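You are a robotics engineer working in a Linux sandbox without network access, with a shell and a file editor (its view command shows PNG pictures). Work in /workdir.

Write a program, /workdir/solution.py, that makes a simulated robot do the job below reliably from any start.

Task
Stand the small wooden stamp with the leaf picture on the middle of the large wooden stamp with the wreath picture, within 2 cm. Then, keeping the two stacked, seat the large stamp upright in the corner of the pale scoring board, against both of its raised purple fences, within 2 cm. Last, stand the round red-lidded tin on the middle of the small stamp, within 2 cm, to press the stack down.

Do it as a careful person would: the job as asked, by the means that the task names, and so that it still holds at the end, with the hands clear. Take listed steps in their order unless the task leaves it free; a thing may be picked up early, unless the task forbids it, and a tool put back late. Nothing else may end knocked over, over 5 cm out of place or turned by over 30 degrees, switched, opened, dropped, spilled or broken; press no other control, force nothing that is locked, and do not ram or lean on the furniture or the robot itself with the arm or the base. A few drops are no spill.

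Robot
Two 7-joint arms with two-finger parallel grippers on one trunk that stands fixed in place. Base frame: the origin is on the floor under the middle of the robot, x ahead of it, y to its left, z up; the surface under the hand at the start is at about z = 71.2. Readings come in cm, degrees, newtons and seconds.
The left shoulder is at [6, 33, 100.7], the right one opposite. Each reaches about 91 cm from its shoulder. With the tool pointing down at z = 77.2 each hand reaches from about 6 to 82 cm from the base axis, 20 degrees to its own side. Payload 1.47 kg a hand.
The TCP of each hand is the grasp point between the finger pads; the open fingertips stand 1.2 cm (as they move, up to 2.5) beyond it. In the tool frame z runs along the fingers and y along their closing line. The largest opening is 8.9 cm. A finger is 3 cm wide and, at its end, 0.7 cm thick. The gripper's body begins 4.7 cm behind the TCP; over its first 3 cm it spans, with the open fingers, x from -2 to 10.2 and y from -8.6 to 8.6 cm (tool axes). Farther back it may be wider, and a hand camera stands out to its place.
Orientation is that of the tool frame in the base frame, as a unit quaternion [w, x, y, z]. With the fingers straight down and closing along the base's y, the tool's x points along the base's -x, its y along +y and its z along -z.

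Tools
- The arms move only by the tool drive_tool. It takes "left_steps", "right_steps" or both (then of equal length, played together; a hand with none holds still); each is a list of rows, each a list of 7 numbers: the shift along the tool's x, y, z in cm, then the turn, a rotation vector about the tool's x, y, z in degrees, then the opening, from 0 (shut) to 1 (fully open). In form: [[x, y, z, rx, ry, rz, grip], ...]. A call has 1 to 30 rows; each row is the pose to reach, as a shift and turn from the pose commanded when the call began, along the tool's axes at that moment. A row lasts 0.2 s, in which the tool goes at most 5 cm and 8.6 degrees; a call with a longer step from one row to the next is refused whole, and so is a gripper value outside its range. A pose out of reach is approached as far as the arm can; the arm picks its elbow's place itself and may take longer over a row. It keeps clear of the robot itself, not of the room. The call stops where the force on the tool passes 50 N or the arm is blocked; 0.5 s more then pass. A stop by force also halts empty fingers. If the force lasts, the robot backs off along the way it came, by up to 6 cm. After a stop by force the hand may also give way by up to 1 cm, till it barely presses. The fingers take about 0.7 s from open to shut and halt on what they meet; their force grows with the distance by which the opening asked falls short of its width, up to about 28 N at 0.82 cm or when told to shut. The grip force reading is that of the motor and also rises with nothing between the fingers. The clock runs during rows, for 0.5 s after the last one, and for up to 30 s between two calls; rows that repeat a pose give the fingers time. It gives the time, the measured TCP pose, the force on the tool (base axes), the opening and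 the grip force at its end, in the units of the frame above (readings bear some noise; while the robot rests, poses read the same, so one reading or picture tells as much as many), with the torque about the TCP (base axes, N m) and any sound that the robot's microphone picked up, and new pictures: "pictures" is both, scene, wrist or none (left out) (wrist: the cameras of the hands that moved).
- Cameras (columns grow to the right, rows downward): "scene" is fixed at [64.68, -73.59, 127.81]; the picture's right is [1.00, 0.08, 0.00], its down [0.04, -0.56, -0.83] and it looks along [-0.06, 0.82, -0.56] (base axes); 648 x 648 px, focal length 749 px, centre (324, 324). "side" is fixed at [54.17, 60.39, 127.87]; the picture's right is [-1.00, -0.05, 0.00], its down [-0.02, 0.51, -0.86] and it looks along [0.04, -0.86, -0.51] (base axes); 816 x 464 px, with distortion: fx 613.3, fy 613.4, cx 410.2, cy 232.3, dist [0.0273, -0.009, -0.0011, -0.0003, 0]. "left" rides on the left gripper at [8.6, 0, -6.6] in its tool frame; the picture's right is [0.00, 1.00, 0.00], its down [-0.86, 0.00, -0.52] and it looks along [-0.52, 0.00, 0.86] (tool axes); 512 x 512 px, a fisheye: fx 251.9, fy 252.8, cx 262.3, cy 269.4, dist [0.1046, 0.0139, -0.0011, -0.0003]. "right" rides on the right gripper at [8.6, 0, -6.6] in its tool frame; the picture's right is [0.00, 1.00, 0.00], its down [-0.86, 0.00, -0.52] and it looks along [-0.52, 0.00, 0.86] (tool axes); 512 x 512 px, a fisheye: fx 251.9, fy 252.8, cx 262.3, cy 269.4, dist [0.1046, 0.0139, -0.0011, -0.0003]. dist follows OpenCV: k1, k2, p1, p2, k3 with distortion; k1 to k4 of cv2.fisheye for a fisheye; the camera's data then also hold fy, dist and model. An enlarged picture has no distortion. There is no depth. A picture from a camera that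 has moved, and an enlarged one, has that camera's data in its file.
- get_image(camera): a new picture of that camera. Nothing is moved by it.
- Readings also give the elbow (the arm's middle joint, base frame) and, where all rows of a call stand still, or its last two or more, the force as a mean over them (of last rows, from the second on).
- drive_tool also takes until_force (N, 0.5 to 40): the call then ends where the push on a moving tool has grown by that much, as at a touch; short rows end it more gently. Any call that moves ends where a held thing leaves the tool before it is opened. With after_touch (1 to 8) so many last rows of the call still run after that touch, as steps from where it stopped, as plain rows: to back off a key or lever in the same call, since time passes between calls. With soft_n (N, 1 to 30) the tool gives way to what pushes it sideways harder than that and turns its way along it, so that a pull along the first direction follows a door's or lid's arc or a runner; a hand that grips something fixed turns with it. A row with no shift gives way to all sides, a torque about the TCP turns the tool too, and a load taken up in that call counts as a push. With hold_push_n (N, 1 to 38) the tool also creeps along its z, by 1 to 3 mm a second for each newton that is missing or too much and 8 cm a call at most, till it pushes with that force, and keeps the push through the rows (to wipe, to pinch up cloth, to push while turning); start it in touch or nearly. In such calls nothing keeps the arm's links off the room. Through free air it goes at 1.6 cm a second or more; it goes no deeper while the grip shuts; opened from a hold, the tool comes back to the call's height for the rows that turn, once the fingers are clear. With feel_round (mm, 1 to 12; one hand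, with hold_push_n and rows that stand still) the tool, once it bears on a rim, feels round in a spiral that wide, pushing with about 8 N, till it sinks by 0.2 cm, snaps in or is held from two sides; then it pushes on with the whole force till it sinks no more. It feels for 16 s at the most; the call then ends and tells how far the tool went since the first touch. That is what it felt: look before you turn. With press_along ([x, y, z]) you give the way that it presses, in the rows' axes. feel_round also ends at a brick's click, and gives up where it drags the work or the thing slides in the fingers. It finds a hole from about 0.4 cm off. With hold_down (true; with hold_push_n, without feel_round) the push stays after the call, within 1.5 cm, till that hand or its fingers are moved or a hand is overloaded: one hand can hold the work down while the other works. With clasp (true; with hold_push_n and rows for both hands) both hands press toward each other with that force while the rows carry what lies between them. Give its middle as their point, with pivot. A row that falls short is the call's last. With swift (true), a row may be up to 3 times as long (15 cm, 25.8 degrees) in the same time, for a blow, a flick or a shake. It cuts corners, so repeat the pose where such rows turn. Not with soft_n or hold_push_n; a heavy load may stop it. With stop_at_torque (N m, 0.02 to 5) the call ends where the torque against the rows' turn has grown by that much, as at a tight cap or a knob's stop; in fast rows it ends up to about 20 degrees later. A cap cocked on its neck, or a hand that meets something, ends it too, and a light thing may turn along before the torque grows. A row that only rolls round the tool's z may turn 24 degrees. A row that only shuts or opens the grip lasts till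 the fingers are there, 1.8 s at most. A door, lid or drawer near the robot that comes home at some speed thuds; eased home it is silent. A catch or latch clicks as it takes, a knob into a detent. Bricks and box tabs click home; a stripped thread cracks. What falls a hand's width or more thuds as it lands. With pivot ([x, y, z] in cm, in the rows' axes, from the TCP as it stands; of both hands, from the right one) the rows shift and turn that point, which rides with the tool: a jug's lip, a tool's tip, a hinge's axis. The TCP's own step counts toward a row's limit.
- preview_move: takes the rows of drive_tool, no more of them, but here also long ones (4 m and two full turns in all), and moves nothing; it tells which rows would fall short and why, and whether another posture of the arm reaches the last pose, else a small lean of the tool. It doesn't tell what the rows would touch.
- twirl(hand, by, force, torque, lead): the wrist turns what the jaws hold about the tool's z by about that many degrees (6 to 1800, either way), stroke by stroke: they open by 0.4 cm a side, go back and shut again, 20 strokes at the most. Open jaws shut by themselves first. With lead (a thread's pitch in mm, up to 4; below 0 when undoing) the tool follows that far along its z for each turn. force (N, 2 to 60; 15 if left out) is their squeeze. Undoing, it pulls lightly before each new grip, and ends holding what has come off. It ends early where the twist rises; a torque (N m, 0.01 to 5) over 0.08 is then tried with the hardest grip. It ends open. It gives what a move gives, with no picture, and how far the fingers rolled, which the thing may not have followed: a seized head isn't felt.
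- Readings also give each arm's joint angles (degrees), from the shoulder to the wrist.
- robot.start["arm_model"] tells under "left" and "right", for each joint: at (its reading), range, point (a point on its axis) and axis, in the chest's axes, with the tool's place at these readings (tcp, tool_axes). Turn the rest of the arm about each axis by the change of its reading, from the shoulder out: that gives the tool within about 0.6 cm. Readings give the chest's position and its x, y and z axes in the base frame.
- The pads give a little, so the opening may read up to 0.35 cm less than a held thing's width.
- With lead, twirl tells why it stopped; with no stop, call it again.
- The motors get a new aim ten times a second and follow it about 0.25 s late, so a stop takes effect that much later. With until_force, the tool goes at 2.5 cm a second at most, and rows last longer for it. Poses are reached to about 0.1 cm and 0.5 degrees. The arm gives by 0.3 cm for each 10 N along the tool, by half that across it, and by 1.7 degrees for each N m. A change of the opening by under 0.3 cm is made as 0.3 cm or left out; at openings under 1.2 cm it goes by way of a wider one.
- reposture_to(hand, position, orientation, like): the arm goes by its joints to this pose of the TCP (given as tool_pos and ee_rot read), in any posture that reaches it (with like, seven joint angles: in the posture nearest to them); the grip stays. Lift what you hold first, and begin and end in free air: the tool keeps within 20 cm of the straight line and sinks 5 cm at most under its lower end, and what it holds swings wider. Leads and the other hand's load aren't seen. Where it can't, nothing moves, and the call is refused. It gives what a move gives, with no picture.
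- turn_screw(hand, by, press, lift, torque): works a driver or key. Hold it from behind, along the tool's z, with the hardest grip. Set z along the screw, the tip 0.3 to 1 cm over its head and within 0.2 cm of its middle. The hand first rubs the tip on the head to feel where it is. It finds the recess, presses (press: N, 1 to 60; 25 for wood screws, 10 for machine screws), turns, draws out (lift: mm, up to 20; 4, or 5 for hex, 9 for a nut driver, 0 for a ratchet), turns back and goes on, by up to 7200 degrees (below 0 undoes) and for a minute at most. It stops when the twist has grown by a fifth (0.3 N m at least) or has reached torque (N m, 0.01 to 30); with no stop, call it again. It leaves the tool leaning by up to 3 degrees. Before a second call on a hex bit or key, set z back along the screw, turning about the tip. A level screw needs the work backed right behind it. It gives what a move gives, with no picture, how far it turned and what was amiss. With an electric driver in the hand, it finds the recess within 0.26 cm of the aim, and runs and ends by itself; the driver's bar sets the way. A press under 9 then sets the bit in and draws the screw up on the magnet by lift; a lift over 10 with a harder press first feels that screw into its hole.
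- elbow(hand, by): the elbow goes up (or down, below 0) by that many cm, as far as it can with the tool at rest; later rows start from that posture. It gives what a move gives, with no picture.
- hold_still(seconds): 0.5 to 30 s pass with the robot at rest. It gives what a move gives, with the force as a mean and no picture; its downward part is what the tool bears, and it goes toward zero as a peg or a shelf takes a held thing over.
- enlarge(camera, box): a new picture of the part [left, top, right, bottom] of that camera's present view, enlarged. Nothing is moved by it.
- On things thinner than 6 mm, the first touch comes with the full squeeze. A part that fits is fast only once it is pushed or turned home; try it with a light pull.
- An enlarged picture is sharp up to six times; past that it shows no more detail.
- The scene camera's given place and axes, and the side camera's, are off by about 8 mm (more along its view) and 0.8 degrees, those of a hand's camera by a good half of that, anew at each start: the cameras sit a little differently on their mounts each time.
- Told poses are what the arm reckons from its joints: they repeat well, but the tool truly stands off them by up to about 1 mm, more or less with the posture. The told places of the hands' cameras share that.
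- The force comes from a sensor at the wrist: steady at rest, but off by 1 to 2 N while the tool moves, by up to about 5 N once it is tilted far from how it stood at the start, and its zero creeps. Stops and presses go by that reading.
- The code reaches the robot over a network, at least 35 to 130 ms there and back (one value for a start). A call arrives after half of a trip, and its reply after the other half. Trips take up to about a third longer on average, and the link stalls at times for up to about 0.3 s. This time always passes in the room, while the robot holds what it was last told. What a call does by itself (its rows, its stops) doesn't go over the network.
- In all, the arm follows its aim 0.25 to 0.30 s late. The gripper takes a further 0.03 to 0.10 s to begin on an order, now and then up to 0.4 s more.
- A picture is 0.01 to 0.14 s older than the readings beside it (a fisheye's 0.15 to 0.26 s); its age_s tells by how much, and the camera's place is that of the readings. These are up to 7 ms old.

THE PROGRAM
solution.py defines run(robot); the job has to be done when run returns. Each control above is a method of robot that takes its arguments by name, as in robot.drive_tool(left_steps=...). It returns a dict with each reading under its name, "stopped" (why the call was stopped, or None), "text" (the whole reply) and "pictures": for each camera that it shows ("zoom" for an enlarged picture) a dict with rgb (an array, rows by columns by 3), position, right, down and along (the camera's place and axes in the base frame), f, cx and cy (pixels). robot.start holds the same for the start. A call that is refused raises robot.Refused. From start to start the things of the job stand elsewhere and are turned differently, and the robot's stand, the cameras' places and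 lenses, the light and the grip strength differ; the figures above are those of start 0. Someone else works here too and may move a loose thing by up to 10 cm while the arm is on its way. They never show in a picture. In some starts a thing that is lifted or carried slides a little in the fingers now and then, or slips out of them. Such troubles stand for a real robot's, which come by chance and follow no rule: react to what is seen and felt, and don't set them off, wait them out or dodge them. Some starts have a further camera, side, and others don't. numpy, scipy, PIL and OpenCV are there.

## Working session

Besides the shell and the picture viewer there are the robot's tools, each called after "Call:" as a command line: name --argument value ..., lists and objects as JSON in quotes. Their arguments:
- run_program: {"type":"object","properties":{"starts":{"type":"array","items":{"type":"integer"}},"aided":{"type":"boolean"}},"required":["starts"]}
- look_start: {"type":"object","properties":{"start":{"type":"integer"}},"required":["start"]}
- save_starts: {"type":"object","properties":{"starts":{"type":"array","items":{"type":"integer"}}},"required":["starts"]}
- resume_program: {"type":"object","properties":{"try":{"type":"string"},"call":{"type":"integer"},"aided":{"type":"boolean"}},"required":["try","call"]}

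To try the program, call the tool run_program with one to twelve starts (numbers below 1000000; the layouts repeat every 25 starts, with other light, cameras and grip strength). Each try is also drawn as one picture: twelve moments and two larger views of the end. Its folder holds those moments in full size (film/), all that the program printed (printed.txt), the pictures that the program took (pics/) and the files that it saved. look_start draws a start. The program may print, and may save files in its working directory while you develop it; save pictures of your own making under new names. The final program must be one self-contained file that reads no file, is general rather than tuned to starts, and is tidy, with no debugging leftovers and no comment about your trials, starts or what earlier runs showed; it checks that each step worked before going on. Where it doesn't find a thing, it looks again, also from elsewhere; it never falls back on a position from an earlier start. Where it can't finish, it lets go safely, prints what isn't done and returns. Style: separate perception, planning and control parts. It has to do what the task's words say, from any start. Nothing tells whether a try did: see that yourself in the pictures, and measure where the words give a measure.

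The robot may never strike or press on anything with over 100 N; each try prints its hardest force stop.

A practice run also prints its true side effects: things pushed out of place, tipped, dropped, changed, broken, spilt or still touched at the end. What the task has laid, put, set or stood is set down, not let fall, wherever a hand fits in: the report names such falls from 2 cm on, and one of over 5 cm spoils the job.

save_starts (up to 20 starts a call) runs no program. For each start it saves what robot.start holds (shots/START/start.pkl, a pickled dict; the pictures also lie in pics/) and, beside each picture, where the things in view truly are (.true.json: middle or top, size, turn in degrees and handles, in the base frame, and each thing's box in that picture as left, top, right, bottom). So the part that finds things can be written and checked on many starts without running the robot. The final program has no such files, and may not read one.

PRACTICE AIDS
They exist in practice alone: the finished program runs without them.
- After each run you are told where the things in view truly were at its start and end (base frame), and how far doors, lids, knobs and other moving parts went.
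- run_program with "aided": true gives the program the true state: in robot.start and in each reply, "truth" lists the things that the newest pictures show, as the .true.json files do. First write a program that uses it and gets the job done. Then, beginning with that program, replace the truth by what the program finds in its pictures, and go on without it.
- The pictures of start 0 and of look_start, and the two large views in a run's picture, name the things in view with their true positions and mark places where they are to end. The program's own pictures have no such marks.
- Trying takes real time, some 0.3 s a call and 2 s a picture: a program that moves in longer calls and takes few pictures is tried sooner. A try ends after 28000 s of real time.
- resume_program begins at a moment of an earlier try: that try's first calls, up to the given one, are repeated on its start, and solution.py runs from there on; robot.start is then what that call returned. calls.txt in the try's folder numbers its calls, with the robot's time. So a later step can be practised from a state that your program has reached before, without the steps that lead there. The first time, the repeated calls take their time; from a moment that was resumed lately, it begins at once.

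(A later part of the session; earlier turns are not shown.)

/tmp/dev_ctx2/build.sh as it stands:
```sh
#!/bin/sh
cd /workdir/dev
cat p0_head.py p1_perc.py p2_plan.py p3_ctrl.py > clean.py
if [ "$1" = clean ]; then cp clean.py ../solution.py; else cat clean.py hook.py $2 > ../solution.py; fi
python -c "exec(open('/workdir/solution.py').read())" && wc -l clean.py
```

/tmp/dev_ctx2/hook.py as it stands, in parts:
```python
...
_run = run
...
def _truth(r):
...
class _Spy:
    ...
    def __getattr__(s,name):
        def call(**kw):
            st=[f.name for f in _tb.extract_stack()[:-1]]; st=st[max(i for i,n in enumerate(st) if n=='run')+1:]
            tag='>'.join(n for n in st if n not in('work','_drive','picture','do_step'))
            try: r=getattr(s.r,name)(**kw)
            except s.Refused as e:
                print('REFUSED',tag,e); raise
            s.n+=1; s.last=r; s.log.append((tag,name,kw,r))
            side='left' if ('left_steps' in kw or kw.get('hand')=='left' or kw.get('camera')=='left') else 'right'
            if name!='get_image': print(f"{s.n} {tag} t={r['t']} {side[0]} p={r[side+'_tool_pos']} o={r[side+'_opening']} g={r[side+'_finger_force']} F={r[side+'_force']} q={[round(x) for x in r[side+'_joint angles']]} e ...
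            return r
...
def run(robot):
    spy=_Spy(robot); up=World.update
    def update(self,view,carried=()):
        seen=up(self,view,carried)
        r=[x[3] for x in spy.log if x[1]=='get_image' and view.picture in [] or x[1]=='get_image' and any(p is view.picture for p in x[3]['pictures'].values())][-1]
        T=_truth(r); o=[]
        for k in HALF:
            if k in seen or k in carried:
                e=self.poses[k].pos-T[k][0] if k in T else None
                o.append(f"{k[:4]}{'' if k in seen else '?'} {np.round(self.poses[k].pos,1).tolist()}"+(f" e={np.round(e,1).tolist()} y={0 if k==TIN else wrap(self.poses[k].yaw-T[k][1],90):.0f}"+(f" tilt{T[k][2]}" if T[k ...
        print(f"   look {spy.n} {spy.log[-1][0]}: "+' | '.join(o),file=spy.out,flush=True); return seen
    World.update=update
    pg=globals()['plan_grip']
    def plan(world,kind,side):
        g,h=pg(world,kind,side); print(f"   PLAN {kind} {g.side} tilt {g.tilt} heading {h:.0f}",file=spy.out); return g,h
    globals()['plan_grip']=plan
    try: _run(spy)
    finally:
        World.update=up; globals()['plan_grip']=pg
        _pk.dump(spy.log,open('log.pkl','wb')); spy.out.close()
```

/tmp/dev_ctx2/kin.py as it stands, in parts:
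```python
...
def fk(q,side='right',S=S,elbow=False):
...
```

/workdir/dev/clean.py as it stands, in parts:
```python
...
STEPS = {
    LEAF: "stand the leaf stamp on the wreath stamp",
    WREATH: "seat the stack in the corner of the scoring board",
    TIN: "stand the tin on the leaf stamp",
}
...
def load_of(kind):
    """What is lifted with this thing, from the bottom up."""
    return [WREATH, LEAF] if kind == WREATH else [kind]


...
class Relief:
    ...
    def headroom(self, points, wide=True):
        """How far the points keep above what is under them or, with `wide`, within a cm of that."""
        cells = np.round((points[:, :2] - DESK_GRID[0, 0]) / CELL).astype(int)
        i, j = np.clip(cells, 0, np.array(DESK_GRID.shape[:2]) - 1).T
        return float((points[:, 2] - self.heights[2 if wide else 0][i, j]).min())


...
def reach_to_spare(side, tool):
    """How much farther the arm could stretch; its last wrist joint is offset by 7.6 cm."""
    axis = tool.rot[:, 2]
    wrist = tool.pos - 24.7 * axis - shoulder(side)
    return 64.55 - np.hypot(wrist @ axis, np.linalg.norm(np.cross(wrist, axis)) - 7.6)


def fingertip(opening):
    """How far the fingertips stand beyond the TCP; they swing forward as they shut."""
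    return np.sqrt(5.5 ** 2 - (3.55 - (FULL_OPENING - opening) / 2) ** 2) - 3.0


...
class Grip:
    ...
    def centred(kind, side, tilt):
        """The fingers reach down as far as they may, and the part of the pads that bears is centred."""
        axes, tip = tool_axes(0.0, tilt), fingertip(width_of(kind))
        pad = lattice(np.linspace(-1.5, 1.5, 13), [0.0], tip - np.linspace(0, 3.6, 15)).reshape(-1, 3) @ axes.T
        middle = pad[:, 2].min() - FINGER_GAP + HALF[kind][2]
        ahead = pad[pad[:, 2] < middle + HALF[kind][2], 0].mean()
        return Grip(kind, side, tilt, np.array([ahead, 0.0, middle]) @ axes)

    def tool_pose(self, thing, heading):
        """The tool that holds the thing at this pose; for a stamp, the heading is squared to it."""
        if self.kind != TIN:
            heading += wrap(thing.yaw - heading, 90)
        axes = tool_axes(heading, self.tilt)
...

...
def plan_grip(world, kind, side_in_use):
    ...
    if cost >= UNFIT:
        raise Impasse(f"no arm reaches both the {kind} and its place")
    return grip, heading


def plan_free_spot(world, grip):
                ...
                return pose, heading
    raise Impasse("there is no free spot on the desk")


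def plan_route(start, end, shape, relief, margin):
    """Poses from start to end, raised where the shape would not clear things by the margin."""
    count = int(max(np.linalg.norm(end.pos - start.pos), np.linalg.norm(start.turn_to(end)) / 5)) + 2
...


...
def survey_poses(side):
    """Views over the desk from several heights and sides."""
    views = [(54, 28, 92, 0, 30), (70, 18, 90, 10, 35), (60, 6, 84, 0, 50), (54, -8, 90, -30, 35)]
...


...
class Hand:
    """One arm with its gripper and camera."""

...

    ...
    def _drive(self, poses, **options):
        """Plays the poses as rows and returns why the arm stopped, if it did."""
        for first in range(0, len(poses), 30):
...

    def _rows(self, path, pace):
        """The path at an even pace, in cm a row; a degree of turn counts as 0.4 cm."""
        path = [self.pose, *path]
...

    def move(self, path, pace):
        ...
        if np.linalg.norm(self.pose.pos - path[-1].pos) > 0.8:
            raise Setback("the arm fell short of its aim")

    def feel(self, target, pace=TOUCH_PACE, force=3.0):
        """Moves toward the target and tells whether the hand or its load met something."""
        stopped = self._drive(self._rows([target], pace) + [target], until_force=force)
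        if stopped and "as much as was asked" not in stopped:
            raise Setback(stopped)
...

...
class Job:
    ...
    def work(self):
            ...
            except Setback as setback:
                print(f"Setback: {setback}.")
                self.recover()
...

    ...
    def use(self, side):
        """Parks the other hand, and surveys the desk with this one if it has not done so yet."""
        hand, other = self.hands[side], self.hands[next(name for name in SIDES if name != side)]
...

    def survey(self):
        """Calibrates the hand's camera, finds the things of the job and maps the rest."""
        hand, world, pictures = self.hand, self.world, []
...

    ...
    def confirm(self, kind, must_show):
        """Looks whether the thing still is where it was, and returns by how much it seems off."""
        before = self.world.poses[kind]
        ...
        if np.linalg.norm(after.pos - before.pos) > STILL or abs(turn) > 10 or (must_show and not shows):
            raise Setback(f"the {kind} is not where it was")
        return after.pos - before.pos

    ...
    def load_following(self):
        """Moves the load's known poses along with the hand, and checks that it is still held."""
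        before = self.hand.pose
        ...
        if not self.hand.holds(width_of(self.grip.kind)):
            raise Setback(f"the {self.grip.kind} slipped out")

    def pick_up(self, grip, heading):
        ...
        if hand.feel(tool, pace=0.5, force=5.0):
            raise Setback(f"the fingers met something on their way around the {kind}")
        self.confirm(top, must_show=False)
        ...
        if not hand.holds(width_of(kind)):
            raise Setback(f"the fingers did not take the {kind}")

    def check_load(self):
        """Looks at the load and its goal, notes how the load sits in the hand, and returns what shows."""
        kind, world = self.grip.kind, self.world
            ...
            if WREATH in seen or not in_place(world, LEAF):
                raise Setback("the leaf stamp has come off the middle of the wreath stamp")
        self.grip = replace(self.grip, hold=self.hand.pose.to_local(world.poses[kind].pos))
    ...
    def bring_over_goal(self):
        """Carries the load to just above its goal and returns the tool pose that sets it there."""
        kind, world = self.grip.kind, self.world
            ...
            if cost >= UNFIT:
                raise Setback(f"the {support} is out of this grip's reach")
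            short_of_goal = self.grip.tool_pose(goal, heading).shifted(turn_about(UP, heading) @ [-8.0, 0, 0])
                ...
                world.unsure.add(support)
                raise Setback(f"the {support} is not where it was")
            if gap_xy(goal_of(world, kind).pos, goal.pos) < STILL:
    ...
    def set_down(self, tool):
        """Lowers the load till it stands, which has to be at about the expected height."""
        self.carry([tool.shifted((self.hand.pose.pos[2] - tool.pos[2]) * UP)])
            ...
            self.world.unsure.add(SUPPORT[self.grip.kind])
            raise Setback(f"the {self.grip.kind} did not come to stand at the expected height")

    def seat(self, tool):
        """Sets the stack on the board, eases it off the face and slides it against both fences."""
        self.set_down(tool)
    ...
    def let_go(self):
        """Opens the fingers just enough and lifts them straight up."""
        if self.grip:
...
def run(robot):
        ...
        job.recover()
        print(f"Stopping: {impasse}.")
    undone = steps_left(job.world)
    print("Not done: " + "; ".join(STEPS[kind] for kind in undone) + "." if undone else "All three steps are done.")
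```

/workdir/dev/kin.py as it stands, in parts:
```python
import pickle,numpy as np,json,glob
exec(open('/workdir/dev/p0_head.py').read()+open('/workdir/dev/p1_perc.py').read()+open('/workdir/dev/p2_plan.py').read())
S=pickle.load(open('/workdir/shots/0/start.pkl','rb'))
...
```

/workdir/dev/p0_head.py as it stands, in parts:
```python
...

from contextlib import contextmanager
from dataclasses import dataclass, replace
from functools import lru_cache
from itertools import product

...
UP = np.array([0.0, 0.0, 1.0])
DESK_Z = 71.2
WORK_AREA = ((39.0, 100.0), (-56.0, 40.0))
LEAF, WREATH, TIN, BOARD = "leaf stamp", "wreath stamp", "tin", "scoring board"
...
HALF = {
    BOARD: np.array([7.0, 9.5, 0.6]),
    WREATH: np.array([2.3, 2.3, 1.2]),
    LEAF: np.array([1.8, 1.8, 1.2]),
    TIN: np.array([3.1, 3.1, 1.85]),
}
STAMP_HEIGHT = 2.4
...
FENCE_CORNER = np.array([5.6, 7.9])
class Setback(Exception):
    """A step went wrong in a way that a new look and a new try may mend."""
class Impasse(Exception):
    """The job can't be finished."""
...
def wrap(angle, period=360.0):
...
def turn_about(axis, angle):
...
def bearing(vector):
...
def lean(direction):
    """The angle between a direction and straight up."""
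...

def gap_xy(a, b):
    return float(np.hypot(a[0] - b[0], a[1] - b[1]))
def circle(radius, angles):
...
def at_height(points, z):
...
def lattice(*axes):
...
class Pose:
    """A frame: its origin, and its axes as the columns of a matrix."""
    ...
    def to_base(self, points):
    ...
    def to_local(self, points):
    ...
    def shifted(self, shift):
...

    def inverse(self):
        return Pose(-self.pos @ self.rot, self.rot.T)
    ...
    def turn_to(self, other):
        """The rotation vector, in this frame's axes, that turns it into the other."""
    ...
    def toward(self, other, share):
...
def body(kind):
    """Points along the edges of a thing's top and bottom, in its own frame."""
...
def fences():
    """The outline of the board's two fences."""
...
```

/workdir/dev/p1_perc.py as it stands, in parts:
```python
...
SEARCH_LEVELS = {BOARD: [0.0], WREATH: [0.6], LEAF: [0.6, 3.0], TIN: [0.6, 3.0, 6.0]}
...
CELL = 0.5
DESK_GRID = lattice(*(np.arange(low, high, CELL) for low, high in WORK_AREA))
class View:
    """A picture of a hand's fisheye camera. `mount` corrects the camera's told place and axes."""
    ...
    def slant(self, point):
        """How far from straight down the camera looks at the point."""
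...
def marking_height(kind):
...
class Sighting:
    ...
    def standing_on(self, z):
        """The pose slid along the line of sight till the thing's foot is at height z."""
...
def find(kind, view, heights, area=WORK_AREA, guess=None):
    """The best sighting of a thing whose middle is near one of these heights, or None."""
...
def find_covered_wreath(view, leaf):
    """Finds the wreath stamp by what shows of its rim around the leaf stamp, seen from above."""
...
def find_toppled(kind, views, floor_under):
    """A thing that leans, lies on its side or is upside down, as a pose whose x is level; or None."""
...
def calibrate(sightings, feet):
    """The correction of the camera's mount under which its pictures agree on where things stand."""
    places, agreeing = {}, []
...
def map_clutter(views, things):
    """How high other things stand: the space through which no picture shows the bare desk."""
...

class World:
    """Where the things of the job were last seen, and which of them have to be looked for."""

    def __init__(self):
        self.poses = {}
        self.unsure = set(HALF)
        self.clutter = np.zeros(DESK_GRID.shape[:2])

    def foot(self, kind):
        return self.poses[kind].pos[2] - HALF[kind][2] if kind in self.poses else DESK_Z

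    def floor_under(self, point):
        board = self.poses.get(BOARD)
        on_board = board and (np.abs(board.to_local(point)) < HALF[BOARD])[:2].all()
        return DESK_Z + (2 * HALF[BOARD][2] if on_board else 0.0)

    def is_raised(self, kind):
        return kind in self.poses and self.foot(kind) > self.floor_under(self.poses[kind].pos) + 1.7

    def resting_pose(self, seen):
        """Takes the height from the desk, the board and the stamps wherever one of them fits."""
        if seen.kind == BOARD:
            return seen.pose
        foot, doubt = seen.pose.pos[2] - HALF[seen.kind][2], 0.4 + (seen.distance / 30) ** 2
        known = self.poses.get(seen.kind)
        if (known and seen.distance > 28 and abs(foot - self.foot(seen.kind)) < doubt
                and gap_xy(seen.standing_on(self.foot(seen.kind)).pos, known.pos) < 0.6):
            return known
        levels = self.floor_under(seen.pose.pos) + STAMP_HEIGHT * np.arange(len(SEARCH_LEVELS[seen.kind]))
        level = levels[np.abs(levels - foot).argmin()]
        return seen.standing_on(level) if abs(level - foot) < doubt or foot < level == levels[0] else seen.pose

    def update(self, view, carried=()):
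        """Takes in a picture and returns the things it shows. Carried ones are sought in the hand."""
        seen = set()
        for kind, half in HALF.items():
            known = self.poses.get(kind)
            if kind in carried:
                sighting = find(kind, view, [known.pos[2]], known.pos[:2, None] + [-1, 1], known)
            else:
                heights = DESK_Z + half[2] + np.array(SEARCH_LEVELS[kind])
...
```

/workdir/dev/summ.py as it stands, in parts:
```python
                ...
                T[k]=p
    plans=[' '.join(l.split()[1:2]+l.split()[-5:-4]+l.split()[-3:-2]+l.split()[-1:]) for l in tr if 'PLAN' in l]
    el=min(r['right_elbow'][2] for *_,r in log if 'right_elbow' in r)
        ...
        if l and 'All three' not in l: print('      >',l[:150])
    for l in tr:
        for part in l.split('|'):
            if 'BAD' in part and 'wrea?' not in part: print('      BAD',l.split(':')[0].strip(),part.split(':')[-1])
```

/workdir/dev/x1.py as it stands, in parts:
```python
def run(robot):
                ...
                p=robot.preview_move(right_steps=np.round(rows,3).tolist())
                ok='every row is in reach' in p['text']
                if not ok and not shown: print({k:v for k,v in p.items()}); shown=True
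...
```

View /workdir/dev/m.png

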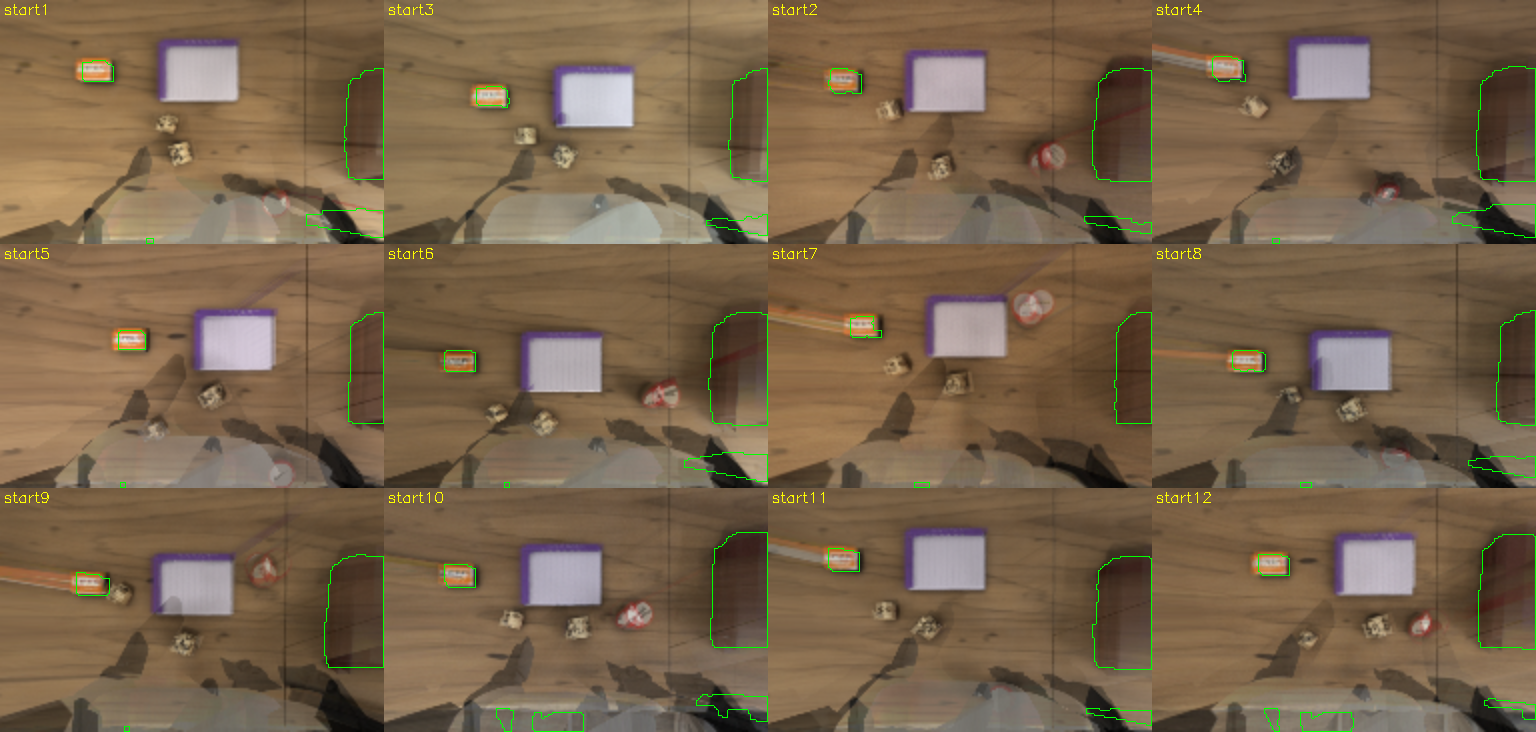

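```bash
cd /workdir; python - <<'E'
h=open('dev/p0_head.py').read()
h=h.replace("from contextlib import contextmanager","from contextlib import contextmanager, suppress").replace("from itertools import product","from itertools import cycle, product")
open('dev/p0_head.py','w').write(h)
p=open('dev/p1_perc.py').read()
p=p[:p.index('class World:')]+'''class World:
    """Where the things of the job were last seen, and which of them have to be looked for."""

    def __init__(self):
        self.poses = {}
        self.unsure = set(HALF)
        self.toppled = set()
        self.clutter = np.zeros(DESK_GRID.shape[:2])

    def foot(self, kind):
        return self.poses[kind].to_base(body(kind))[:, 2].min() if kind in self.poses else DESK_Z

    def floor_under(self, point):
        board = self.poses.get(BOARD)
        on_board = board and (np.abs(board.to_local(point)) < HALF[BOARD])[:2].all()
        return DESK_Z + (2 * HALF[BOARD][2] if on_board else 0.0)

    def is_raised(self, kind):
        """Whether the thing was seen standing on another."""
        return kind not in self.unsure and self.foot(kind) > self.floor_under(self.poses[kind].pos) + 1.7

    def resting_pose(self, seen, known):
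        """Takes the height from the desk, the board and the stamps wherever one of them fits."""
        if seen.kind == BOARD:
            return seen.pose
        foot, doubt = seen.pose.pos[2] - HALF[seen.kind][2], 0.4 + (seen.distance / 30) ** 2
        if (known and seen.distance > 28 and abs(foot - self.foot(seen.kind)) < doubt
                and gap_xy(seen.standing_on(self.foot(seen.kind)).pos, known.pos) < 0.6):
            return known
        for level in self.floor_under(seen.pose.pos) + STAMP_HEIGHT * np.arange(len(SEARCH_LEVELS[seen.kind])):
            if foot < level + doubt:
                return seen.standing_on(level)
        return seen.pose

    def update(self, view, carried=()):
        """Takes in a picture and returns the things it shows. Carried ones are sought in the hand."""
        seen = set()
        for kind, half in HALF.items():
            known = None if kind in self.toppled else self.poses.get(kind)
            if kind in carried:
                heights, area = known.pos[2] - np.arange(0, 2.5, 0.6), known.pos[:2, None] + [-1.5, 1.5]
            else:
                heights, area = DESK_Z + half[2] + np.array(SEARCH_LEVELS[kind]), WORK_AREA
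            sighting = find(kind, view, heights, area, known)
            if sighting:
                self.poses[kind] = sighting.pose if kind in carried else self.resting_pose(sighting, known)
                seen.add(kind)
        self.unsure -= seen
        if LEAF in seen and WREATH not in seen and not carried and self.is_raised(LEAF):
            leaf = self.poses[LEAF]
            if view.slant(leaf.pos) < 12 and view.camera.pos[2] > leaf.pos[2] + 18:
                wreath, score = find_covered_wreath(view, leaf)
                if score > 0.55:
                    self.poses[WREATH] = wreath
                    seen.add(WREATH)
        self.unsure -= seen
        self.toppled -= seen
        return seen

    def update_toppled(self, kind, views):
        """Looks for the thing in any posture in several pictures, and tells whether they show it."""
        pose = find_toppled(kind, views, self.floor_under)
        if pose:
            self.poses[kind] = pose
            self.toppled.add(kind)
        return bool(pose)

'''
open('dev/p1_perc.py','w').write(p)
E
cat > dev/p2_plan.py <<'E'

# --------------------------------------------------------------------------------------------------
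# Planning
# --------------------------------------------------------------------------------------------------

STEPS = {
    LEAF: "stand the leaf stamp on the wreath stamp",
    WREATH: "seat the stack in the corner of the scoring board",
    TIN: "stand the tin on the leaf stamp",
}
SUPPORT = {LEAF: WREATH, WREATH: BOARD, TIN: LEAF}
TOLERANCE = {LEAF: 1.2, WREATH: 0.9, TIN: 1.2}
TOP_DOWN = (TIN, LEAF, WREATH, BOARD)

SIDES = {"right": -1.0, "left": 1.0}
CAMERA = np.array([8.6, 0.0, -6.6])
FULL_OPENING = 8.87
TILTS = range(-25, 61, 5)
FINGER_ROOM = 0.9       # beside a thing, for each open finger
FINGER_GAP = 0.75       # between the fingertips and what the thing stands on; it clears the fences
FENCE_ROOM = 0.7        # the stack lands this far off both fences
OTHER_ARM = 15.0        # the cost of changing arms
UNFIT = 1000.0          # the cost of a pose out of reach


def goal_of(world, kind):
    below = SUPPORT[kind]
    offset = FENCE_CORNER - HALF[WREATH][:2] if kind == WREATH else np.zeros(2)
    return world.poses[below] @ Pose.level([*offset, HALF[below][2] + HALF[kind][2]], 0.0)


def landing_place(kind, goal):
    return goal.shifted(goal.rot @ [-FENCE_ROOM, -FENCE_ROOM, 0.0]) if kind == WREATH else goal


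def in_place(world, kind):
    if not {kind, SUPPORT[kind]} <= set(world.poses) - world.toppled:
        return False
    pos, goal = world.poses[kind].pos, goal_of(world, kind).pos
    return gap_xy(pos, goal) < TOLERANCE[kind] and abs(pos[2] - goal[2]) < 0.9


def steps_left(world):
    return [kind for kind in STEPS if kind in world.unsure or not in_place(world, kind)]


def missing(world):
    """The things to look for, without those that may be hidden under another."""
    hidden = {LEAF, WREATH} if world.is_raised(TIN) else {WREATH} if world.is_raised(LEAF) else set()
    return [kind for kind in TOP_DOWN if kind in world.unsure - hidden]


def hindrance(world):
    """The thing that has to be put aside, and upright, before the next step; or None."""
    for kind in TOP_DOWN:
        if kind in world.toppled - world.unsure:
            return kind
    if world.is_raised(TIN):
        return TIN
    if world.is_raised(LEAF) and WREATH in world.unsure:
        return LEAF
    if world.unsure:
        raise Impasse(f"the {' and the '.join(sorted(world.unsure))} can't be found")
    step = steps_left(world)[0]
    return TIN if step == WREATH and gap_xy(world.poses[TIN].pos, goal_of(world, step).pos) < 8.5 else None


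def load_of(world, kind):
    """What is lifted with this thing, from the bottom up."""
    return [WREATH, LEAF] if kind == WREATH and WREATH not in world.toppled else [kind]


class Relief:
    """How high things stand on the desk, without the one that is handled and what it carries."""

    def __init__(self, world, handled=None):
        heights = DESK_Z + world.clutter
        parts = [pose.to_base(body(kind)) for kind, pose in world.poses.items()
                 if kind not in load_of(world, handled)]
        parts = [(cv2.convexHull(part[:, :2].astype(np.float32))[:, 0], part[:, 2].max()) for part in parts]
        if BOARD in world.poses:
            tops = world.poses[BOARD].to_base(at_height(fences(), marking_height(BOARD)))
            parts.append((tops[:, :2], tops[0, 2]))
        for outline, top in parts:
            corners = np.round(16 * (outline - DESK_GRID[0, 0])[:, ::-1] / CELL).astype(np.int32)
            heights = np.maximum(heights, top * cv2.fillPoly(np.zeros(heights.shape), [corners], 1.0, shift=4))
        self.heights = {berth: ndimage.maximum_filter(heights, size=2 * berth + 1) for berth in (0, 2)}

    def headroom(self, points, wide=True):
        """How far the points keep above what is under them or, with `wide`, within a cm of that."""
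        cells = np.round((points[:, :2] - DESK_GRID[0, 0]) / CELL).astype(int)
        i, j = np.clip(cells, 0, np.array(DESK_GRID.shape[:2]) - 1).T
        return float((points[:, 2] - self.heights[2 if wide else 0][i, j]).min())


@lru_cache
def tool_axes(heading, tilt):
    """The hand leaning by `tilt` from straight down, with its camera toward `heading`."""
    return turn_about(UP, heading) @ turn_about([0, 1, 0], -tilt) @ np.diag([1.0, -1.0, -1.0])


def shoulder(side):
    return np.array([6.0, 33.0 * SIDES[side], 100.7])


def reach_to_spare(side, tool):
    """How much farther the arm could stretch; its last wrist joint is offset by 7.6 cm."""
    axis = tool.rot[:, 2]
    wrist = tool.pos - 24.7 * axis - shoulder(side)
    return 64.55 - np.hypot(wrist @ axis, np.linalg.norm(np.cross(wrist, axis)) - 7.6)


def fingertip(opening):
    """How far the fingertips stand beyond the TCP; they swing forward as they shut."""
    return np.sqrt(5.5 ** 2 - (3.55 - (FULL_OPENING - opening) / 2) ** 2) - 3.0


@lru_cache
def hand_shape(opening):
    """Points that fill the fingers, their links, the palm, its box and the camera, in the tool frame."""
    tip, inner = fingertip(opening), opening / 2
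    halves = [((-1.5, 1.5), (inner, inner + 1.0), (tip - 3.6, tip)),
              ((-2.0, 2.0), (inner, inner + 4.2), (-7.7, tip - 3.6)),
              ((-2.0, 2.0), (0.0, 6.0), (-7.7, -4.7)),
              ((-4.2, 0.0), (0.0, 4.5), (-18.0, -7.7)),
              ((-5.8, -4.2), (0.0, 2.0), (-12.3, -8.3)),
              ((2.0, 10.2), (0.0, 4.0), (-7.7, -4.7))]
    half = np.vstack([lattice(*(np.linspace(a, b, int(b - a) + 2) for a, b in box)).reshape(-1, 3)
                      for box in halves])
    return np.vstack([half, half * [1, -1, 1]])


def width_across(kind, turn):
    """The size, along the fingers' closing line, of a thing that is turned so in the tool frame."""
    return 2 * HALF[kind][np.abs(turn[1]).argmax()]


@dataclass(frozen=True, eq=False)
class Grip:
    """A way to hold a thing: its pose in the tool frame, and the hand's tilt to take and to leave it."""

    kind: str
    side: str
    hold: Pose
    tilt: float
    last_tilt: float

    @staticmethod
    def centred(kind, side, turn, tilt, last_tilt):
        """The fingers reach down as far as they may, and the part of the pads that bears is centred."""
        tip = fingertip(width_across(kind, turn))
        pad = lattice(np.linspace(-1.5, 1.5, 13), [0.0], tip - np.linspace(0, 3.6, 15)).reshape(-1, 3)
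        edges, (ahead, _, up), last_up = body(kind) @ turn.T, tool_axes(0, tilt), tool_axes(0, last_tilt)[2]
        middle = ((pad @ up).min() - FINGER_GAP - (edges @ up).min()) * up
        middle += (pad[pad @ up < ((middle + edges) @ up).max()] @ ahead).mean() * ahead
        middle -= max(0.0, FINGER_GAP + ((middle + edges) @ last_up).min() - (pad @ last_up).min()) * last_up
        return Grip(kind, side, Pose(middle, turn), tilt, last_tilt)

    @property
    def width(self):
        return width_across(self.kind, self.hold.rot)

    def tool_pose(self, thing, heading):
        """The tool that holds the thing at this pose; for a stamp, the heading is squared to it."""
        if self.kind != TIN:
            heading += wrap(thing.yaw - heading, 90)
        axes = tool_axes(heading, self.tilt)
        return Pose(thing.pos - axes @ self.hold.pos, axes)

    def shape(self):
        """Points of the hand and of its load, in the tool frame."""
        load = np.vstack([body(self.kind), body(self.kind) * [0.5, 0.5, 1.0]])
        return np.vstack([hand_shape(self.width), self.hold.to_base(load)])

    def strain(self, tool, relief):
        """The cost of a turned wrist, of a stretched arm and of little room around the hand."""
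        swing = wrap(tool.yaw - bearing(tool.pos - shoulder(self.side)))
        spare = reach_to_spare(self.side, tool)
        points = tool.to_base(hand_shape(self.width + 2 * FINGER_ROOM))
        return ((swing / 45) ** 2 + 2 * max(0.0, 2 - spare) + UNFIT * (spare < 0.2)
                + 30 * max(0.0, -relief.headroom(points, wide=False)) + max(0.0, 0.2 - relief.headroom(points)))

    def easiest(self, thing, relief, tried=()):
        """The cost and the tool pose of the easiest way to hold a level thing."""
        outward = bearing(thing.pos - shoulder(self.side))
        tools = [self.tool_pose(thing, outward + swing) for swing in range(-90, 91, 15)]
        return cheapest((self.strain(tool, relief) + repeat_cost(tool, tried), tool) for tool in tools)


def cheapest(options):
    return min(options, key=lambda option: option[0])


def repeat_cost(tool, tried):
    """A grip that has been tried at the same place before is less likely to work."""
    return 3.0 * sum(np.linalg.norm(tool.pos - other.pos) < 1.5 and abs(wrap(tool.yaw - other.yaw)) < 30
                     for other in tried)


def plan_step(world, kind, side_in_use, tried):
    """The grip for a step of the job, and the tool poses at the thing and at its goal."""
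    relief, options = Relief(world, kind), []
    for side, tilt in product(SIDES, range(15, TILTS.stop, TILTS.step)):
        grip = Grip.centred(kind, side, tool_axes(0, tilt).T, tilt, tilt)
        take_cost, take = grip.easiest(world.poses[kind], relief, tried)
        leave_cost, leave = grip.easiest(goal_of(world, kind), relief)
        cost = take_cost + leave_cost + ((tilt - 30) / 20) ** 2 + OTHER_ARM * (side != side_in_use)
        options.append((cost, grip, take, leave))
    cost, *plan = cheapest(options)
    if cost >= UNFIT:
        raise Impasse(f"no arm reaches both the {kind} and its place")
    return plan


def awry(axes):
    """The cost of leaving a thing with these axes: it should rest on a face, best on its bottom."""
    return lean(axes[:, 2]) / 5 + (np.degrees(np.arccos(min(1.0, np.abs(axes[2]).max()))) / 6) ** 2


def plan_aside(world, kind, side_in_use, tried):
    """The grip that puts a thing aside and turns it toward upright, and the tool poses at both ends."""
    thing, relief, options = world.poses[kind], Relief(world, kind), []
    is_round = kind == TIN and lean(thing.rot[:, 2]) < 30
    for side, swing, tilt in product(SIDES, range(0, 360, 30 if is_round else 90), TILTS):
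        turn = tool_axes(thing.yaw + swing, tilt).T @ thing.rot
        cost, last_tilt = min((awry(tool_axes(0, last) @ turn) + abs(last - 30) / 100, last) for last in TILTS)
        grip = Grip.centred(kind, side, turn, tilt, last_tilt)
        take = grip.tool_pose(thing, thing.yaw + swing)
        cost += grip.strain(take, relief) + repeat_cost(take, tried) + OTHER_ARM * (side != side_in_use)
        options.append((cost + abs(tilt - 30) / 100, grip, take))
    cost, grip, take = cheapest(options)
    if cost >= UNFIT:
        raise Impasse(f"no arm reaches the {kind}")
    return grip, take, plan_free_spot(world, grip)


def plan_free_spot(world, grip):
    """The tool pose that leaves the held thing on the nearest bare spot within easy reach."""
    thing, relief = world.poses[grip.kind], Relief(world, grip.kind)
    grip, base = replace(grip, tilt=grip.last_tilt), shoulder(grip.side)[:2]
    height = -(body(grip.kind) @ grip.hold.rot.T @ tool_axes(0, grip.tilt)[2]).min()
    surround = np.vstack([circle(radius, np.arange(0, 360, 20)) for radius in (1.5, 3.0, 4.5, 6.0)])
    spots = [spot for spot in DESK_GRID[24::4, 30:-30:4].reshape(-1, 2) if gap_xy(spot, base) < 60]
    for spot in sorted(spots, key=lambda spot: gap_xy(spot, thing.pos)):
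        if relief.headroom(at_height(spot + surround, DESK_Z)) > -0.1:
            cost, tool = grip.easiest(Pose.level([*spot, DESK_Z + height], bearing(spot - base)), relief)
            if cost < 2:
                return tool
    raise Impasse("there is no free spot on the desk")


def plan_route(start, end, shape, relief, margin):
    """Poses from start to end, raised where the shape would not clear things by the margin."""
    count = int(max(np.linalg.norm(end.pos - start.pos), np.linalg.norm(start.turn_to(end)) / 5)) + 2
    line = [start.toward(end, share) for share in np.linspace(0, 1, count)]
    least = ndimage.maximum_filter1d([pose.pos[2] + margin - relief.headroom(pose.to_base(shape))
                                      for pose in line], 3, mode="nearest")
    heights = np.maximum(least, [pose.pos[2] for pose in line])
    heights = np.minimum(np.maximum.accumulate(heights), np.maximum.accumulate(heights[::-1])[::-1])
    return [pose.shifted((z - pose.pos[2]) * UP) for pose, z in zip(line, heights)]


def viewpoint(side, spot, ahead=0.0, aside=0.0):
    """The hand with its camera above the spot and off by so much, or as near to that as it reaches."""
    heading = bearing(spot - shoulder(side))
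    for back, more_tilt in product(range(0, 60, 3), (0, 10, 20, 30)):
        axes = tool_axes(heading, min(30 - ahead, 40) + more_tilt)
        tool = Pose(spot + turn_about(UP, heading) @ [ahead - back, aside, 20.0] - axes @ CAMERA, axes)
        if reach_to_spare(side, tool) > 1:
            break
    return tool


def views_around(side, spot):
    return [viewpoint(side, spot, *offset) for offset in ((-3, -17), (-18, 0), (-3, 17), (15, 0), (0, 0))]


def survey_poses(side):
    """Views over the desk from several heights and sides."""
    views = [(56, 14, 92, -90, 0), (54, 28, 92, 0, 30), (70, 18, 90, 10, 35), (60, 6, 84, 0, 50),
             (54, -8, 90, -30, 35)]
    return [Pose(np.array([x, SIDES[side] * y, z]), tool_axes(SIDES[side] * heading, tilt))
            for x, y, z, heading, tilt in views]

E
cat > dev/p3_ctrl.py <<'E'

# --------------------------------------------------------------------------------------------------
# Control
# --------------------------------------------------------------------------------------------------

FREE_PACE, CARRY_PACE, TOUCH_PACE = 3.0, 1.2, 0.12      # cm a row
FREE_MARGIN = 4.5
CARRY_MARGIN = 2.2      # leaves room for a load that slides down in the fingers
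STILL = 0.7             # a thing that shifts by more than this between two looks has been moved
HIGH_Z = 95.0           # at this height the arm may swing freely
POSTURES = ([20, 10, 0, 125, 0, 25, 0],             # elbow up, wrist straight
            [-35, 30, 65, 120, -120, 40, 110])      # elbow out, wrist bent: it reaches farthest
ROUNDS = 24


class Hand:
    """One arm with its gripper and camera."""

    def __init__(self, robot, side):
        self.robot, self.side = robot, side
        self.opening = FULL_OPENING
        self.mount = None
        self.postures = cycle(POSTURES)
        self.cramped = False
        self._read(robot.start)

    def _read(self, reply):
        self.reading = {key[len(self.side) + 1:]: value for key, value in reply.items()
                        if key.startswith(self.side + "_")}
        self.pose = Pose(np.array(self.reading["tool_pos"], float),
                         Rotation.from_quat(np.roll(self.reading["ee_rot"], -1)).as_matrix())

    def _steps(self, poses):
        rows = [[*self.pose.to_local(pose.pos), *self.pose.turn_to(pose), self.opening / FULL_OPENING]
                for pose in poses]
        return {self.side + "_steps": np.round(rows, 4).tolist()}

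    def _drive(self, poses, **options):
        """Plays the poses as rows and returns why the arm stopped, if it did."""
        for first in range(0, len(poses), 30):
            try:
                reply = self.robot.drive_tool(**self._steps(poses[first:first + 30]), **options)
            except self.robot.Refused as refusal:
                self.cramped = True
                return str(refusal)
            self._read(reply)
            if reply["stopped"]:
                return reply["stopped"]
        return None

    def _rows(self, path, pace):
        """The path at an even pace, in cm a row; a degree of turn counts as 0.4 cm."""
        path = [self.pose, *path]
        lengths = [max(np.linalg.norm(b.pos - a.pos), 0.4 * np.linalg.norm(a.turn_to(b)), 1e-6)
                   for a, b in zip(path, path[1:])]
        marks = np.r_[0.0, np.cumsum(lengths)]
        places = np.interp(np.linspace(0, marks[-1], int(marks[-1] / pace) + 2)[1:], marks, range(len(path)))
        legs = np.minimum(places.astype(int), len(lengths) - 1)
        return [path[leg].toward(path[leg + 1], place - leg) for leg, place in zip(legs, places)]

    def move(self, path, pace):
        stopped = self._drive(self._rows(path, pace) + path[-1:])
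        if stopped:
            raise Setback(stopped)
        if gap(self.pose.pos, path[-1].pos) > 0.8 or np.linalg.norm(self.pose.turn_to(path[-1])) > 5:
            self.cramped = True
            raise Setback("the arm fell short of its aim")

    def feel(self, target, pace=TOUCH_PACE, force=3.0):
        """Moves toward the target and tells whether the hand or its load met something."""
        stopped = self._drive(self._rows([target], pace) + [target], until_force=force)
        if stopped and "as much as was asked" not in stopped:
            raise Setback(stopped)
        return bool(stopped)

    def rise_to(self, z, pace):
        if self.pose.pos[2] < z - 0.5:
            self.move([self.pose.at_height(z)], pace)

    def can_follow(self, path):
        with suppress(self.robot.Refused):
            return "every row is in reach" in self.robot.preview_move(**self._steps(path))["text"]
        return False

    def change_posture(self, axes):
        """Swings the empty hand, high above the desk, into the arm's next posture."""
        self.rise_to(HIGH_Z - 5, FREE_PACE)
        self.cramped = False
        with suppress(self.robot.Refused):
            self._read(self.robot.reposture_to(
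                hand=self.side, position=[57.0, 15.0 * SIDES[self.side], HIGH_Z], like=next(self.postures),
                orientation=np.roll(Rotation.from_matrix(axes).as_quat(), 1).tolist()))

    def park(self):
        self.rise_to(HIGH_Z - 5, FREE_PACE)
        self.move([Pose(np.array([42.0, 42.0 * SIDES[self.side], HIGH_Z + 3]), self.pose.rot)], FREE_PACE)

    def set_opening(self, opening):
        self.opening = min(opening, FULL_OPENING)
        self._drive([self.pose] * 3)

    def holds(self, width):
        return abs(self.reading["opening"] - width) < 0.6 and self.reading["finger_force"] > 8

    def picture(self):
        return self.robot.get_image(camera=self.side)["pictures"][self.side]


class Job:
    """Looks, does what has to be done next, and looks again."""

    def __init__(self, robot):
        self.hands = {side: Hand(robot, side) for side in SIDES}
        self.hand = None
        self.grip = None
        self.tried = []
        self.world = World()

    def work(self):
        for rounds_left in reversed(range(ROUNDS)):
            try:
                self.use(self.hand.side if self.hand else "right")
                self.review()
                if not (rounds_left and (steps_left(self.world) or self.world.unsure)):
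                    return
                in_the_way = hindrance(self.world)
                if in_the_way:
                    self.put_aside(in_the_way)
                else:
                    self.do_step(steps_left(self.world)[0])
            except Setback as setback:
                print(f"Setback: {setback}.")
                self.free_hand()
                self.world.unsure = set(HALF)

    def do_step(self, kind):
        self.pick_up(*plan_step(self.world, kind, self.hand.side, self.tried))
        tool = self.bring_over_goal()
        if kind == WREATH:
            self.seat(tool)
        else:
            self.set_down(tool)
        self.let_go()
        self.world.unsure.add(WREATH if kind == LEAF else BOARD)

    def put_aside(self, kind):
        print(f"Putting the {kind} aside.")
        self.pick_up(*plan_aside(self.world, kind, self.hand.side, self.tried))
        self.leave_on_free_spot()
        self.let_go()
        self.world.unsure = set(HALF)

    # Looking

    def use(self, side):
        """Parks the other hand, and surveys the desk with this one if it has not done so yet."""
        hand, other = self.hands[side], self.hands[next(name for name in SIDES if name != side)]
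        if hand is not self.hand:
            other.park()
            self.hand = hand
        if hand.mount is None:
            self.survey()

    def survey(self):
        """Calibrates the hand's camera, finds the things of the job and maps the rest."""
        hand, world = self.hand, self.world
        hand.change_posture(tool_axes(0, 30))
        pictures = self.pictures_from(survey_poses(hand.side))
        feet = {kind: world.foot(kind) for kind in HALF}
        sightings = [find(kind, View(picture, np.zeros(6)), [feet[kind] + HALF[kind][2]])
                     for picture in pictures for kind in HALF]
        hand.mount = calibrate(sorted(filter(None, sightings), key=lambda seen: seen.distance), feet)
        views = [View(picture, hand.mount) for picture in pictures]
        if not world.poses:
            for view in views:
                world.update(view)
            world.clutter = map_clutter(views, world.poses)

    def pictures_from(self, tools):
        pictures = []
        for tool in tools:
            self.travel(tool)
            pictures.append(self.hand.picture())
        return pictures

    def views_from(self, tools):
        return [View(picture, self.hand.mount) for picture in self.pictures_from(tools)]

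    def look(self):
        carried = load_of(self.world, self.grip.kind) if self.grip else ()
        return self.world.update(View(self.hand.picture(), self.hand.mount), carried)

    def review(self):
        """Looks for the unsure things: from above, then from all around, then all over the desk."""
        world, side = self.world, self.hand.side
        for last_round in (False, False, True):
            self.look_down()
            for kind in missing(world):
                if kind != BOARD and kind in world.poses:
                    spot = at_height(world.poses[kind].pos[:2], DESK_Z + STAMP_HEIGHT)
                    if world.update_toppled(kind, self.views_from(views_around(side, spot))):
                        world.unsure.remove(kind)
                        return
            if last_round or not missing(world):
                return
            views = self.views_from(survey_poses(side))
            for view in views:
                world.update(view)
            for kind in set(missing(world)) - {BOARD}:
                world.update_toppled(kind, views)

    def look_down(self):
        """Looks from straight above at where the unsure things were, and at what may hide them."""
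        world, visited = self.world, []
        while world.unsure:
            kinds = missing(world) + [kind for kind in (TIN, LEAF) if world.is_raised(kind)]
            tops = [world.poses[kind].pos + HALF[kind][2] * UP for kind in kinds if kind in world.poses]
            tops = [top for top in tops if all(gap(top, spot) > 1.5 for spot in visited)]
            if not tops:
                return
            visited.append(tops[0])
            self.travel(viewpoint(self.hand.side, tops[0]))
            self.look()

    def confirm(self, kind, must_show):
        """Looks whether the thing still is where it was, and returns by how much it seems off."""
        if kind in self.world.toppled:
            return np.zeros(3)
        before = self.world.poses[kind]
        shows = kind in self.look()
        after = self.world.poses[kind]
        turn = 0.0 if kind == TIN else wrap(after.yaw - before.yaw, 90)
        if gap(after.pos, before.pos) > STILL or abs(turn) > 10 or (must_show and not shows):
            raise Setback(f"the {kind} is not where it was")
        return after.pos - before.pos

    def check_load(self):
        """Looks at the load and its goal, notes how the load sits in the hand, and returns what shows."""
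        kind, world = self.grip.kind, self.world
        top = load_of(world, kind)[-1]
        before = world.poses[top].pos
        seen = self.look()
        if top not in seen:
            raise Setback(f"the {top} does not sit in the hand as it should")
        if kind == WREATH:
            world.poses[WREATH] = world.poses[WREATH].shifted((world.poses[top].pos - before) * UP)
            if WREATH in seen or not in_place(world, LEAF):
                raise Setback("the leaf stamp has come off the middle of the wreath stamp")
        self.grip = replace(self.grip, hold=self.hand.pose.inverse() @ world.poses[kind])
        return seen

    # Moving things

    def travel(self, tool, *then):
        """Takes the empty hand to the pose, in a posture from which it can go on to the further ones."""
        hand = self.hand
        hand.opening = FULL_OPENING
        for _ in POSTURES:
            if hand.cramped or not hand.can_follow([tool, *then]):
                hand.change_posture(tool.rot)
            else:
                break
        hand.move(plan_route(hand.pose, tool, hand_shape(FULL_OPENING), Relief(self.world), FREE_MARGIN),
                  FREE_PACE)

    def carry(self, tool):
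        """Takes the load to above the place where this tool pose would leave it."""
        relief = Relief(self.world, self.grip.kind)
        with self.load_following():
            self.hand.move(plan_route(self.hand.pose, tool, self.grip.shape(), relief, CARRY_MARGIN), CARRY_PACE)

    @contextmanager
    def load_following(self):
        """Moves the load's known poses along with the hand, and checks that it is still held."""
        before = self.hand.pose
        try:
            yield
        finally:
            for kind in load_of(self.world, self.grip.kind):
                thing = self.hand.pose @ before.inverse() @ self.world.poses[kind]
                self.world.poses[kind] = thing if kind in self.world.toppled else Pose.level(thing.pos, thing.yaw)
        if not self.hand.holds(self.grip.width):
            raise Setback(f"the {self.grip.kind} slipped out")

    def pick_up(self, grip, take, leave):
        self.use(grip.side)
        kind, hand, world = grip.kind, self.hand, self.world
        top = load_of(world, kind)[-1]
        self.tried.append(take)
        self.travel(take.shifted(6.0 * UP), take, take.shifted(3.0 * UP), leave.shifted(3.0 * UP), leave)
        shift = self.confirm(top, must_show=True)
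        if top != kind:
            world.poses[kind] = world.poses[kind].shifted(shift)
        take = grip.tool_pose(world.poses[kind], take.yaw)
        hand.opening = min(grip.width + 2 * FINGER_ROOM, FULL_OPENING)
        hand.move([take.at_height(hand.pose.pos[2])] * 2, FREE_PACE)
        if hand.feel(take, pace=0.5, force=5.0):
            raise Setback(f"the fingers met something on their way around the {kind}")
        self.confirm(top, must_show=False)
        hand.set_opening(grip.width - 0.9)
        self.grip = grip
        if not hand.holds(grip.width):
            raise Setback(f"the fingers did not take the {kind}")

    def bring_over_goal(self):
        """Carries the load to just above its goal and returns the tool pose that sets it there."""
        kind, world = self.grip.kind, self.world
        support = SUPPORT[kind]
        for _ in range(4):
            goal = goal_of(world, kind)
            cost, tool = self.grip.easiest(goal, Relief(world, kind))
            if cost >= UNFIT:
                raise Setback(f"the {support} is out of this grip's reach")
            short_of_goal = turn_about(UP, tool.yaw) @ [-8.0, 0.0, DESK_Z + HALF[kind][2] - goal.pos[2]]
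            self.carry(tool.shifted(short_of_goal))
            if support not in self.check_load():
                raise Setback(f"the {support} is not where it was")
            if kind == TIN and not (in_place(world, LEAF) and in_place(world, WREATH)):
                raise Setback("the stack is no longer in the corner")
            if gap(goal_of(world, kind).pos, goal.pos) < STILL:
                goal = goal_of(world, kind)
                self.carry(self.grip.tool_pose(landing_place(kind, goal), tool.yaw))
                self.check_load()
                if gap(goal_of(world, kind).pos, goal.pos) < STILL:
                    return self.grip.tool_pose(landing_place(kind, goal), tool.yaw)
        raise Setback(f"the {support} does not stay in one place")

    def set_down(self, tool):
        """Lowers the load till it stands, which has to be at about the expected height."""
        with self.load_following():
            self.hand.move([tool.at_height(self.hand.pose.pos[2])], CARRY_PACE)
            stands = self.hand.feel(tool.shifted(-0.8 * UP))
        if not stands or self.hand.pose.pos[2] > tool.pos[2] + 1.0:
            raise Setback(f"the {self.grip.kind} did not come to stand at the expected height")

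    def seat(self, tool):
        """Sets the stack on the board, eases it off the face and slides it against both fences."""
        self.set_down(tool)
        eased = self.hand.pose.shifted(0.15 * UP)
        with self.load_following():
            self.hand.move([eased], TOUCH_PACE)
            self.hand.feel(eased.shifted(self.world.poses[BOARD].rot @ [1, 1, 0] * (FENCE_ROOM + 0.3)))
        self.set_down(self.hand.pose.shifted(-0.15 * UP))

    def leave_on_free_spot(self):
        tool = plan_free_spot(self.world, self.grip)
        self.carry(tool)
        self.set_down(tool)

    def let_go(self):
        """Opens the fingers just enough and lifts them straight up."""
        if self.grip:
            self.world.unsure |= set(load_of(self.world, self.grip.kind))
            self.hand.set_opening(max(self.grip.width, self.hand.reading["opening"]) + 2 * FINGER_ROOM)
            self.grip = None
        self.hand.rise_to(min(self.hand.pose.pos[2] + 6, HIGH_Z - 5), CARRY_PACE)

    def free_hand(self):
        """Sets what the hand still holds on a free spot, or else right below, and lets go."""
        if self.hand is None:
            return
        if self.grip and self.hand.holds(self.grip.width):
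            try:
                self.leave_on_free_spot()
            except (Setback, Impasse):
                if self.hand.holds(self.grip.width):
                    with suppress(Setback):
                        self.hand.feel(self.hand.pose.at_height(DESK_Z), pace=0.2)
        with suppress(Setback):
            self.let_go()


def run(robot):
    job = Job(robot)
    try:
        job.work()
    except Impasse as impasse:
        print(f"Stopping: {impasse}.")
        job.free_hand()
    undone = "; ".join(STEPS[kind] for kind in steps_left(job.world))
    print(f"Not done: {undone}." if undone else "All three steps are done.")
E
python - <<'E'
h=open('/workdir/dev/p0_head.py').read()
h=h.replace('''def gap_xy(a, b):''','''def gap(a, b):
    return float(np.linalg.norm(a - b))


def gap_xy(a, b):''').replace('''    def inverse(self):''','''    def at_height(self, z):
        return self.shifted((z - self.pos[2]) * UP)

    def inverse(self):''')
open('/workdir/dev/p0_head.py','w').write(h)
k=open('/workdir/dev/hook.py').read()
k=k.replace("if name!='get_image': print(","if name=='preview_move': print(f\"{s.n} preview {r['text'][:60]}\",file=s.out) if 'every row' not in r['text'] else None\n            elif name!='get_image': print(")
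a=k.index("    pg=globals()['plan_grip']"); 
k=k[:a]+'''    saved={n:globals()[n] for n in('plan_step','plan_aside','find_toppled','find_covered_wreath')}
    def planner(f):
        def plan(world,kind,side,tried):
            g,a,b=f(world,kind,side,tried); print(f"   PLAN {kind.split()[0]} {g.side} {g.tilt}>{g.last_tilt} h {a.yaw:.0f}>{b.yaw:.0f} to {np.round(b.pos,1).tolist()}",file=spy.out); return g,a,b
        return plan
    def ft(kind,views,floor):
        P=saved['find_toppled'](kind,views,floor); T=_truth(spy.last).get(kind)
        print(f"   TOPPLED {kind} {P and (np.round(P.pos,1).tolist(),round(P.yaw),round(lean(P.rot[:,2])))} truth {T}",file=spy.out); return P
    def fc(view,leaf):
        w,s=saved['find_covered_wreath'](view,leaf); print(f"   COVERED {s:.2f}",file=spy.out); return w,s
    globals().update(plan_step=planner(saved['plan_step']),plan_aside=planner(saved['plan_aside']),find_toppled=ft,find_covered_wreath=fc)
    try:
        if 'prelude' in globals(): prelude(spy); spy.start=spy.last_move
        _run(spy)
    finally:
        World.update=up; globals().update(saved)
        _pk.dump(spy.log,open('log.pkl','wb')); spy.out.close()
'''
k=k.replace("s.n+=1; s.last=r;","s.n+=1; s.last=r; s.last_move=r if 'right_tool_pos' in r and name!='preview_move' else getattr(s,'last_move',None);")
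k=k.replace("st=st[max(i for i,n in enumerate(st) if n=='run')+1:]","st=st[max(i for i,n in enumerate(st) if n=='run')+1:]")
open('/workdir/dev/hook.py','w').write(k)
s=open('/workdir/dev/summ.py').read()
s=s.replace("plans=[' '.join(l.split()[1:2]+l.split()[-5:-4]+l.split()[-3:-2]+l.split()[-1:]) for l in tr if 'PLAN' in l]","plans='; '.join(l.split()[1][0]+l.split()[2][0].upper()+' '+l.split()[3]+' '+l.split()[5] for l in tr if 'PLAN' in l)+' rep%d'%sum(x[1]=='reposture_to' for x in log)+' cov'+','.join(l.split()[1] for l in tr if 'COVERED' in l)")
s=s.replace("    for l in tr:\n","    for l in tr:\n        if 'TOPPLED' in l: print('   ',l[:170])\n")
open('/workdir/dev/summ.py','w').write(s)
E
dev/build.sh; cat > dev/k3.py <<'E'
exec(open('/workdir/dev/kin.py').read().split("if __name__")[0])
for side in SIDES:
  for q in ([20,10,0,125,0,25,0],[-35,30,65,120,-120,40,110]):
    T,e=fk(np.array(q,float),side,elbow=True); print(side,T.pos.round(),round(T.yaw),round(180-lean(T.rot[:,2])),e.round())
E
python dev/k3.py
```

```text
1298 clean.py
right [ 58. -14.  89.] 20 20 [ 16. -29. 129.]
right [ 65. -10.  94.] 9 59 [ 22. -39. 125.]
left [58. 14. 89.] -20 20 [ 16.  29. 129.]
left [65. 10. 94.] -9 59 [ 22.  39. 125.]
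```

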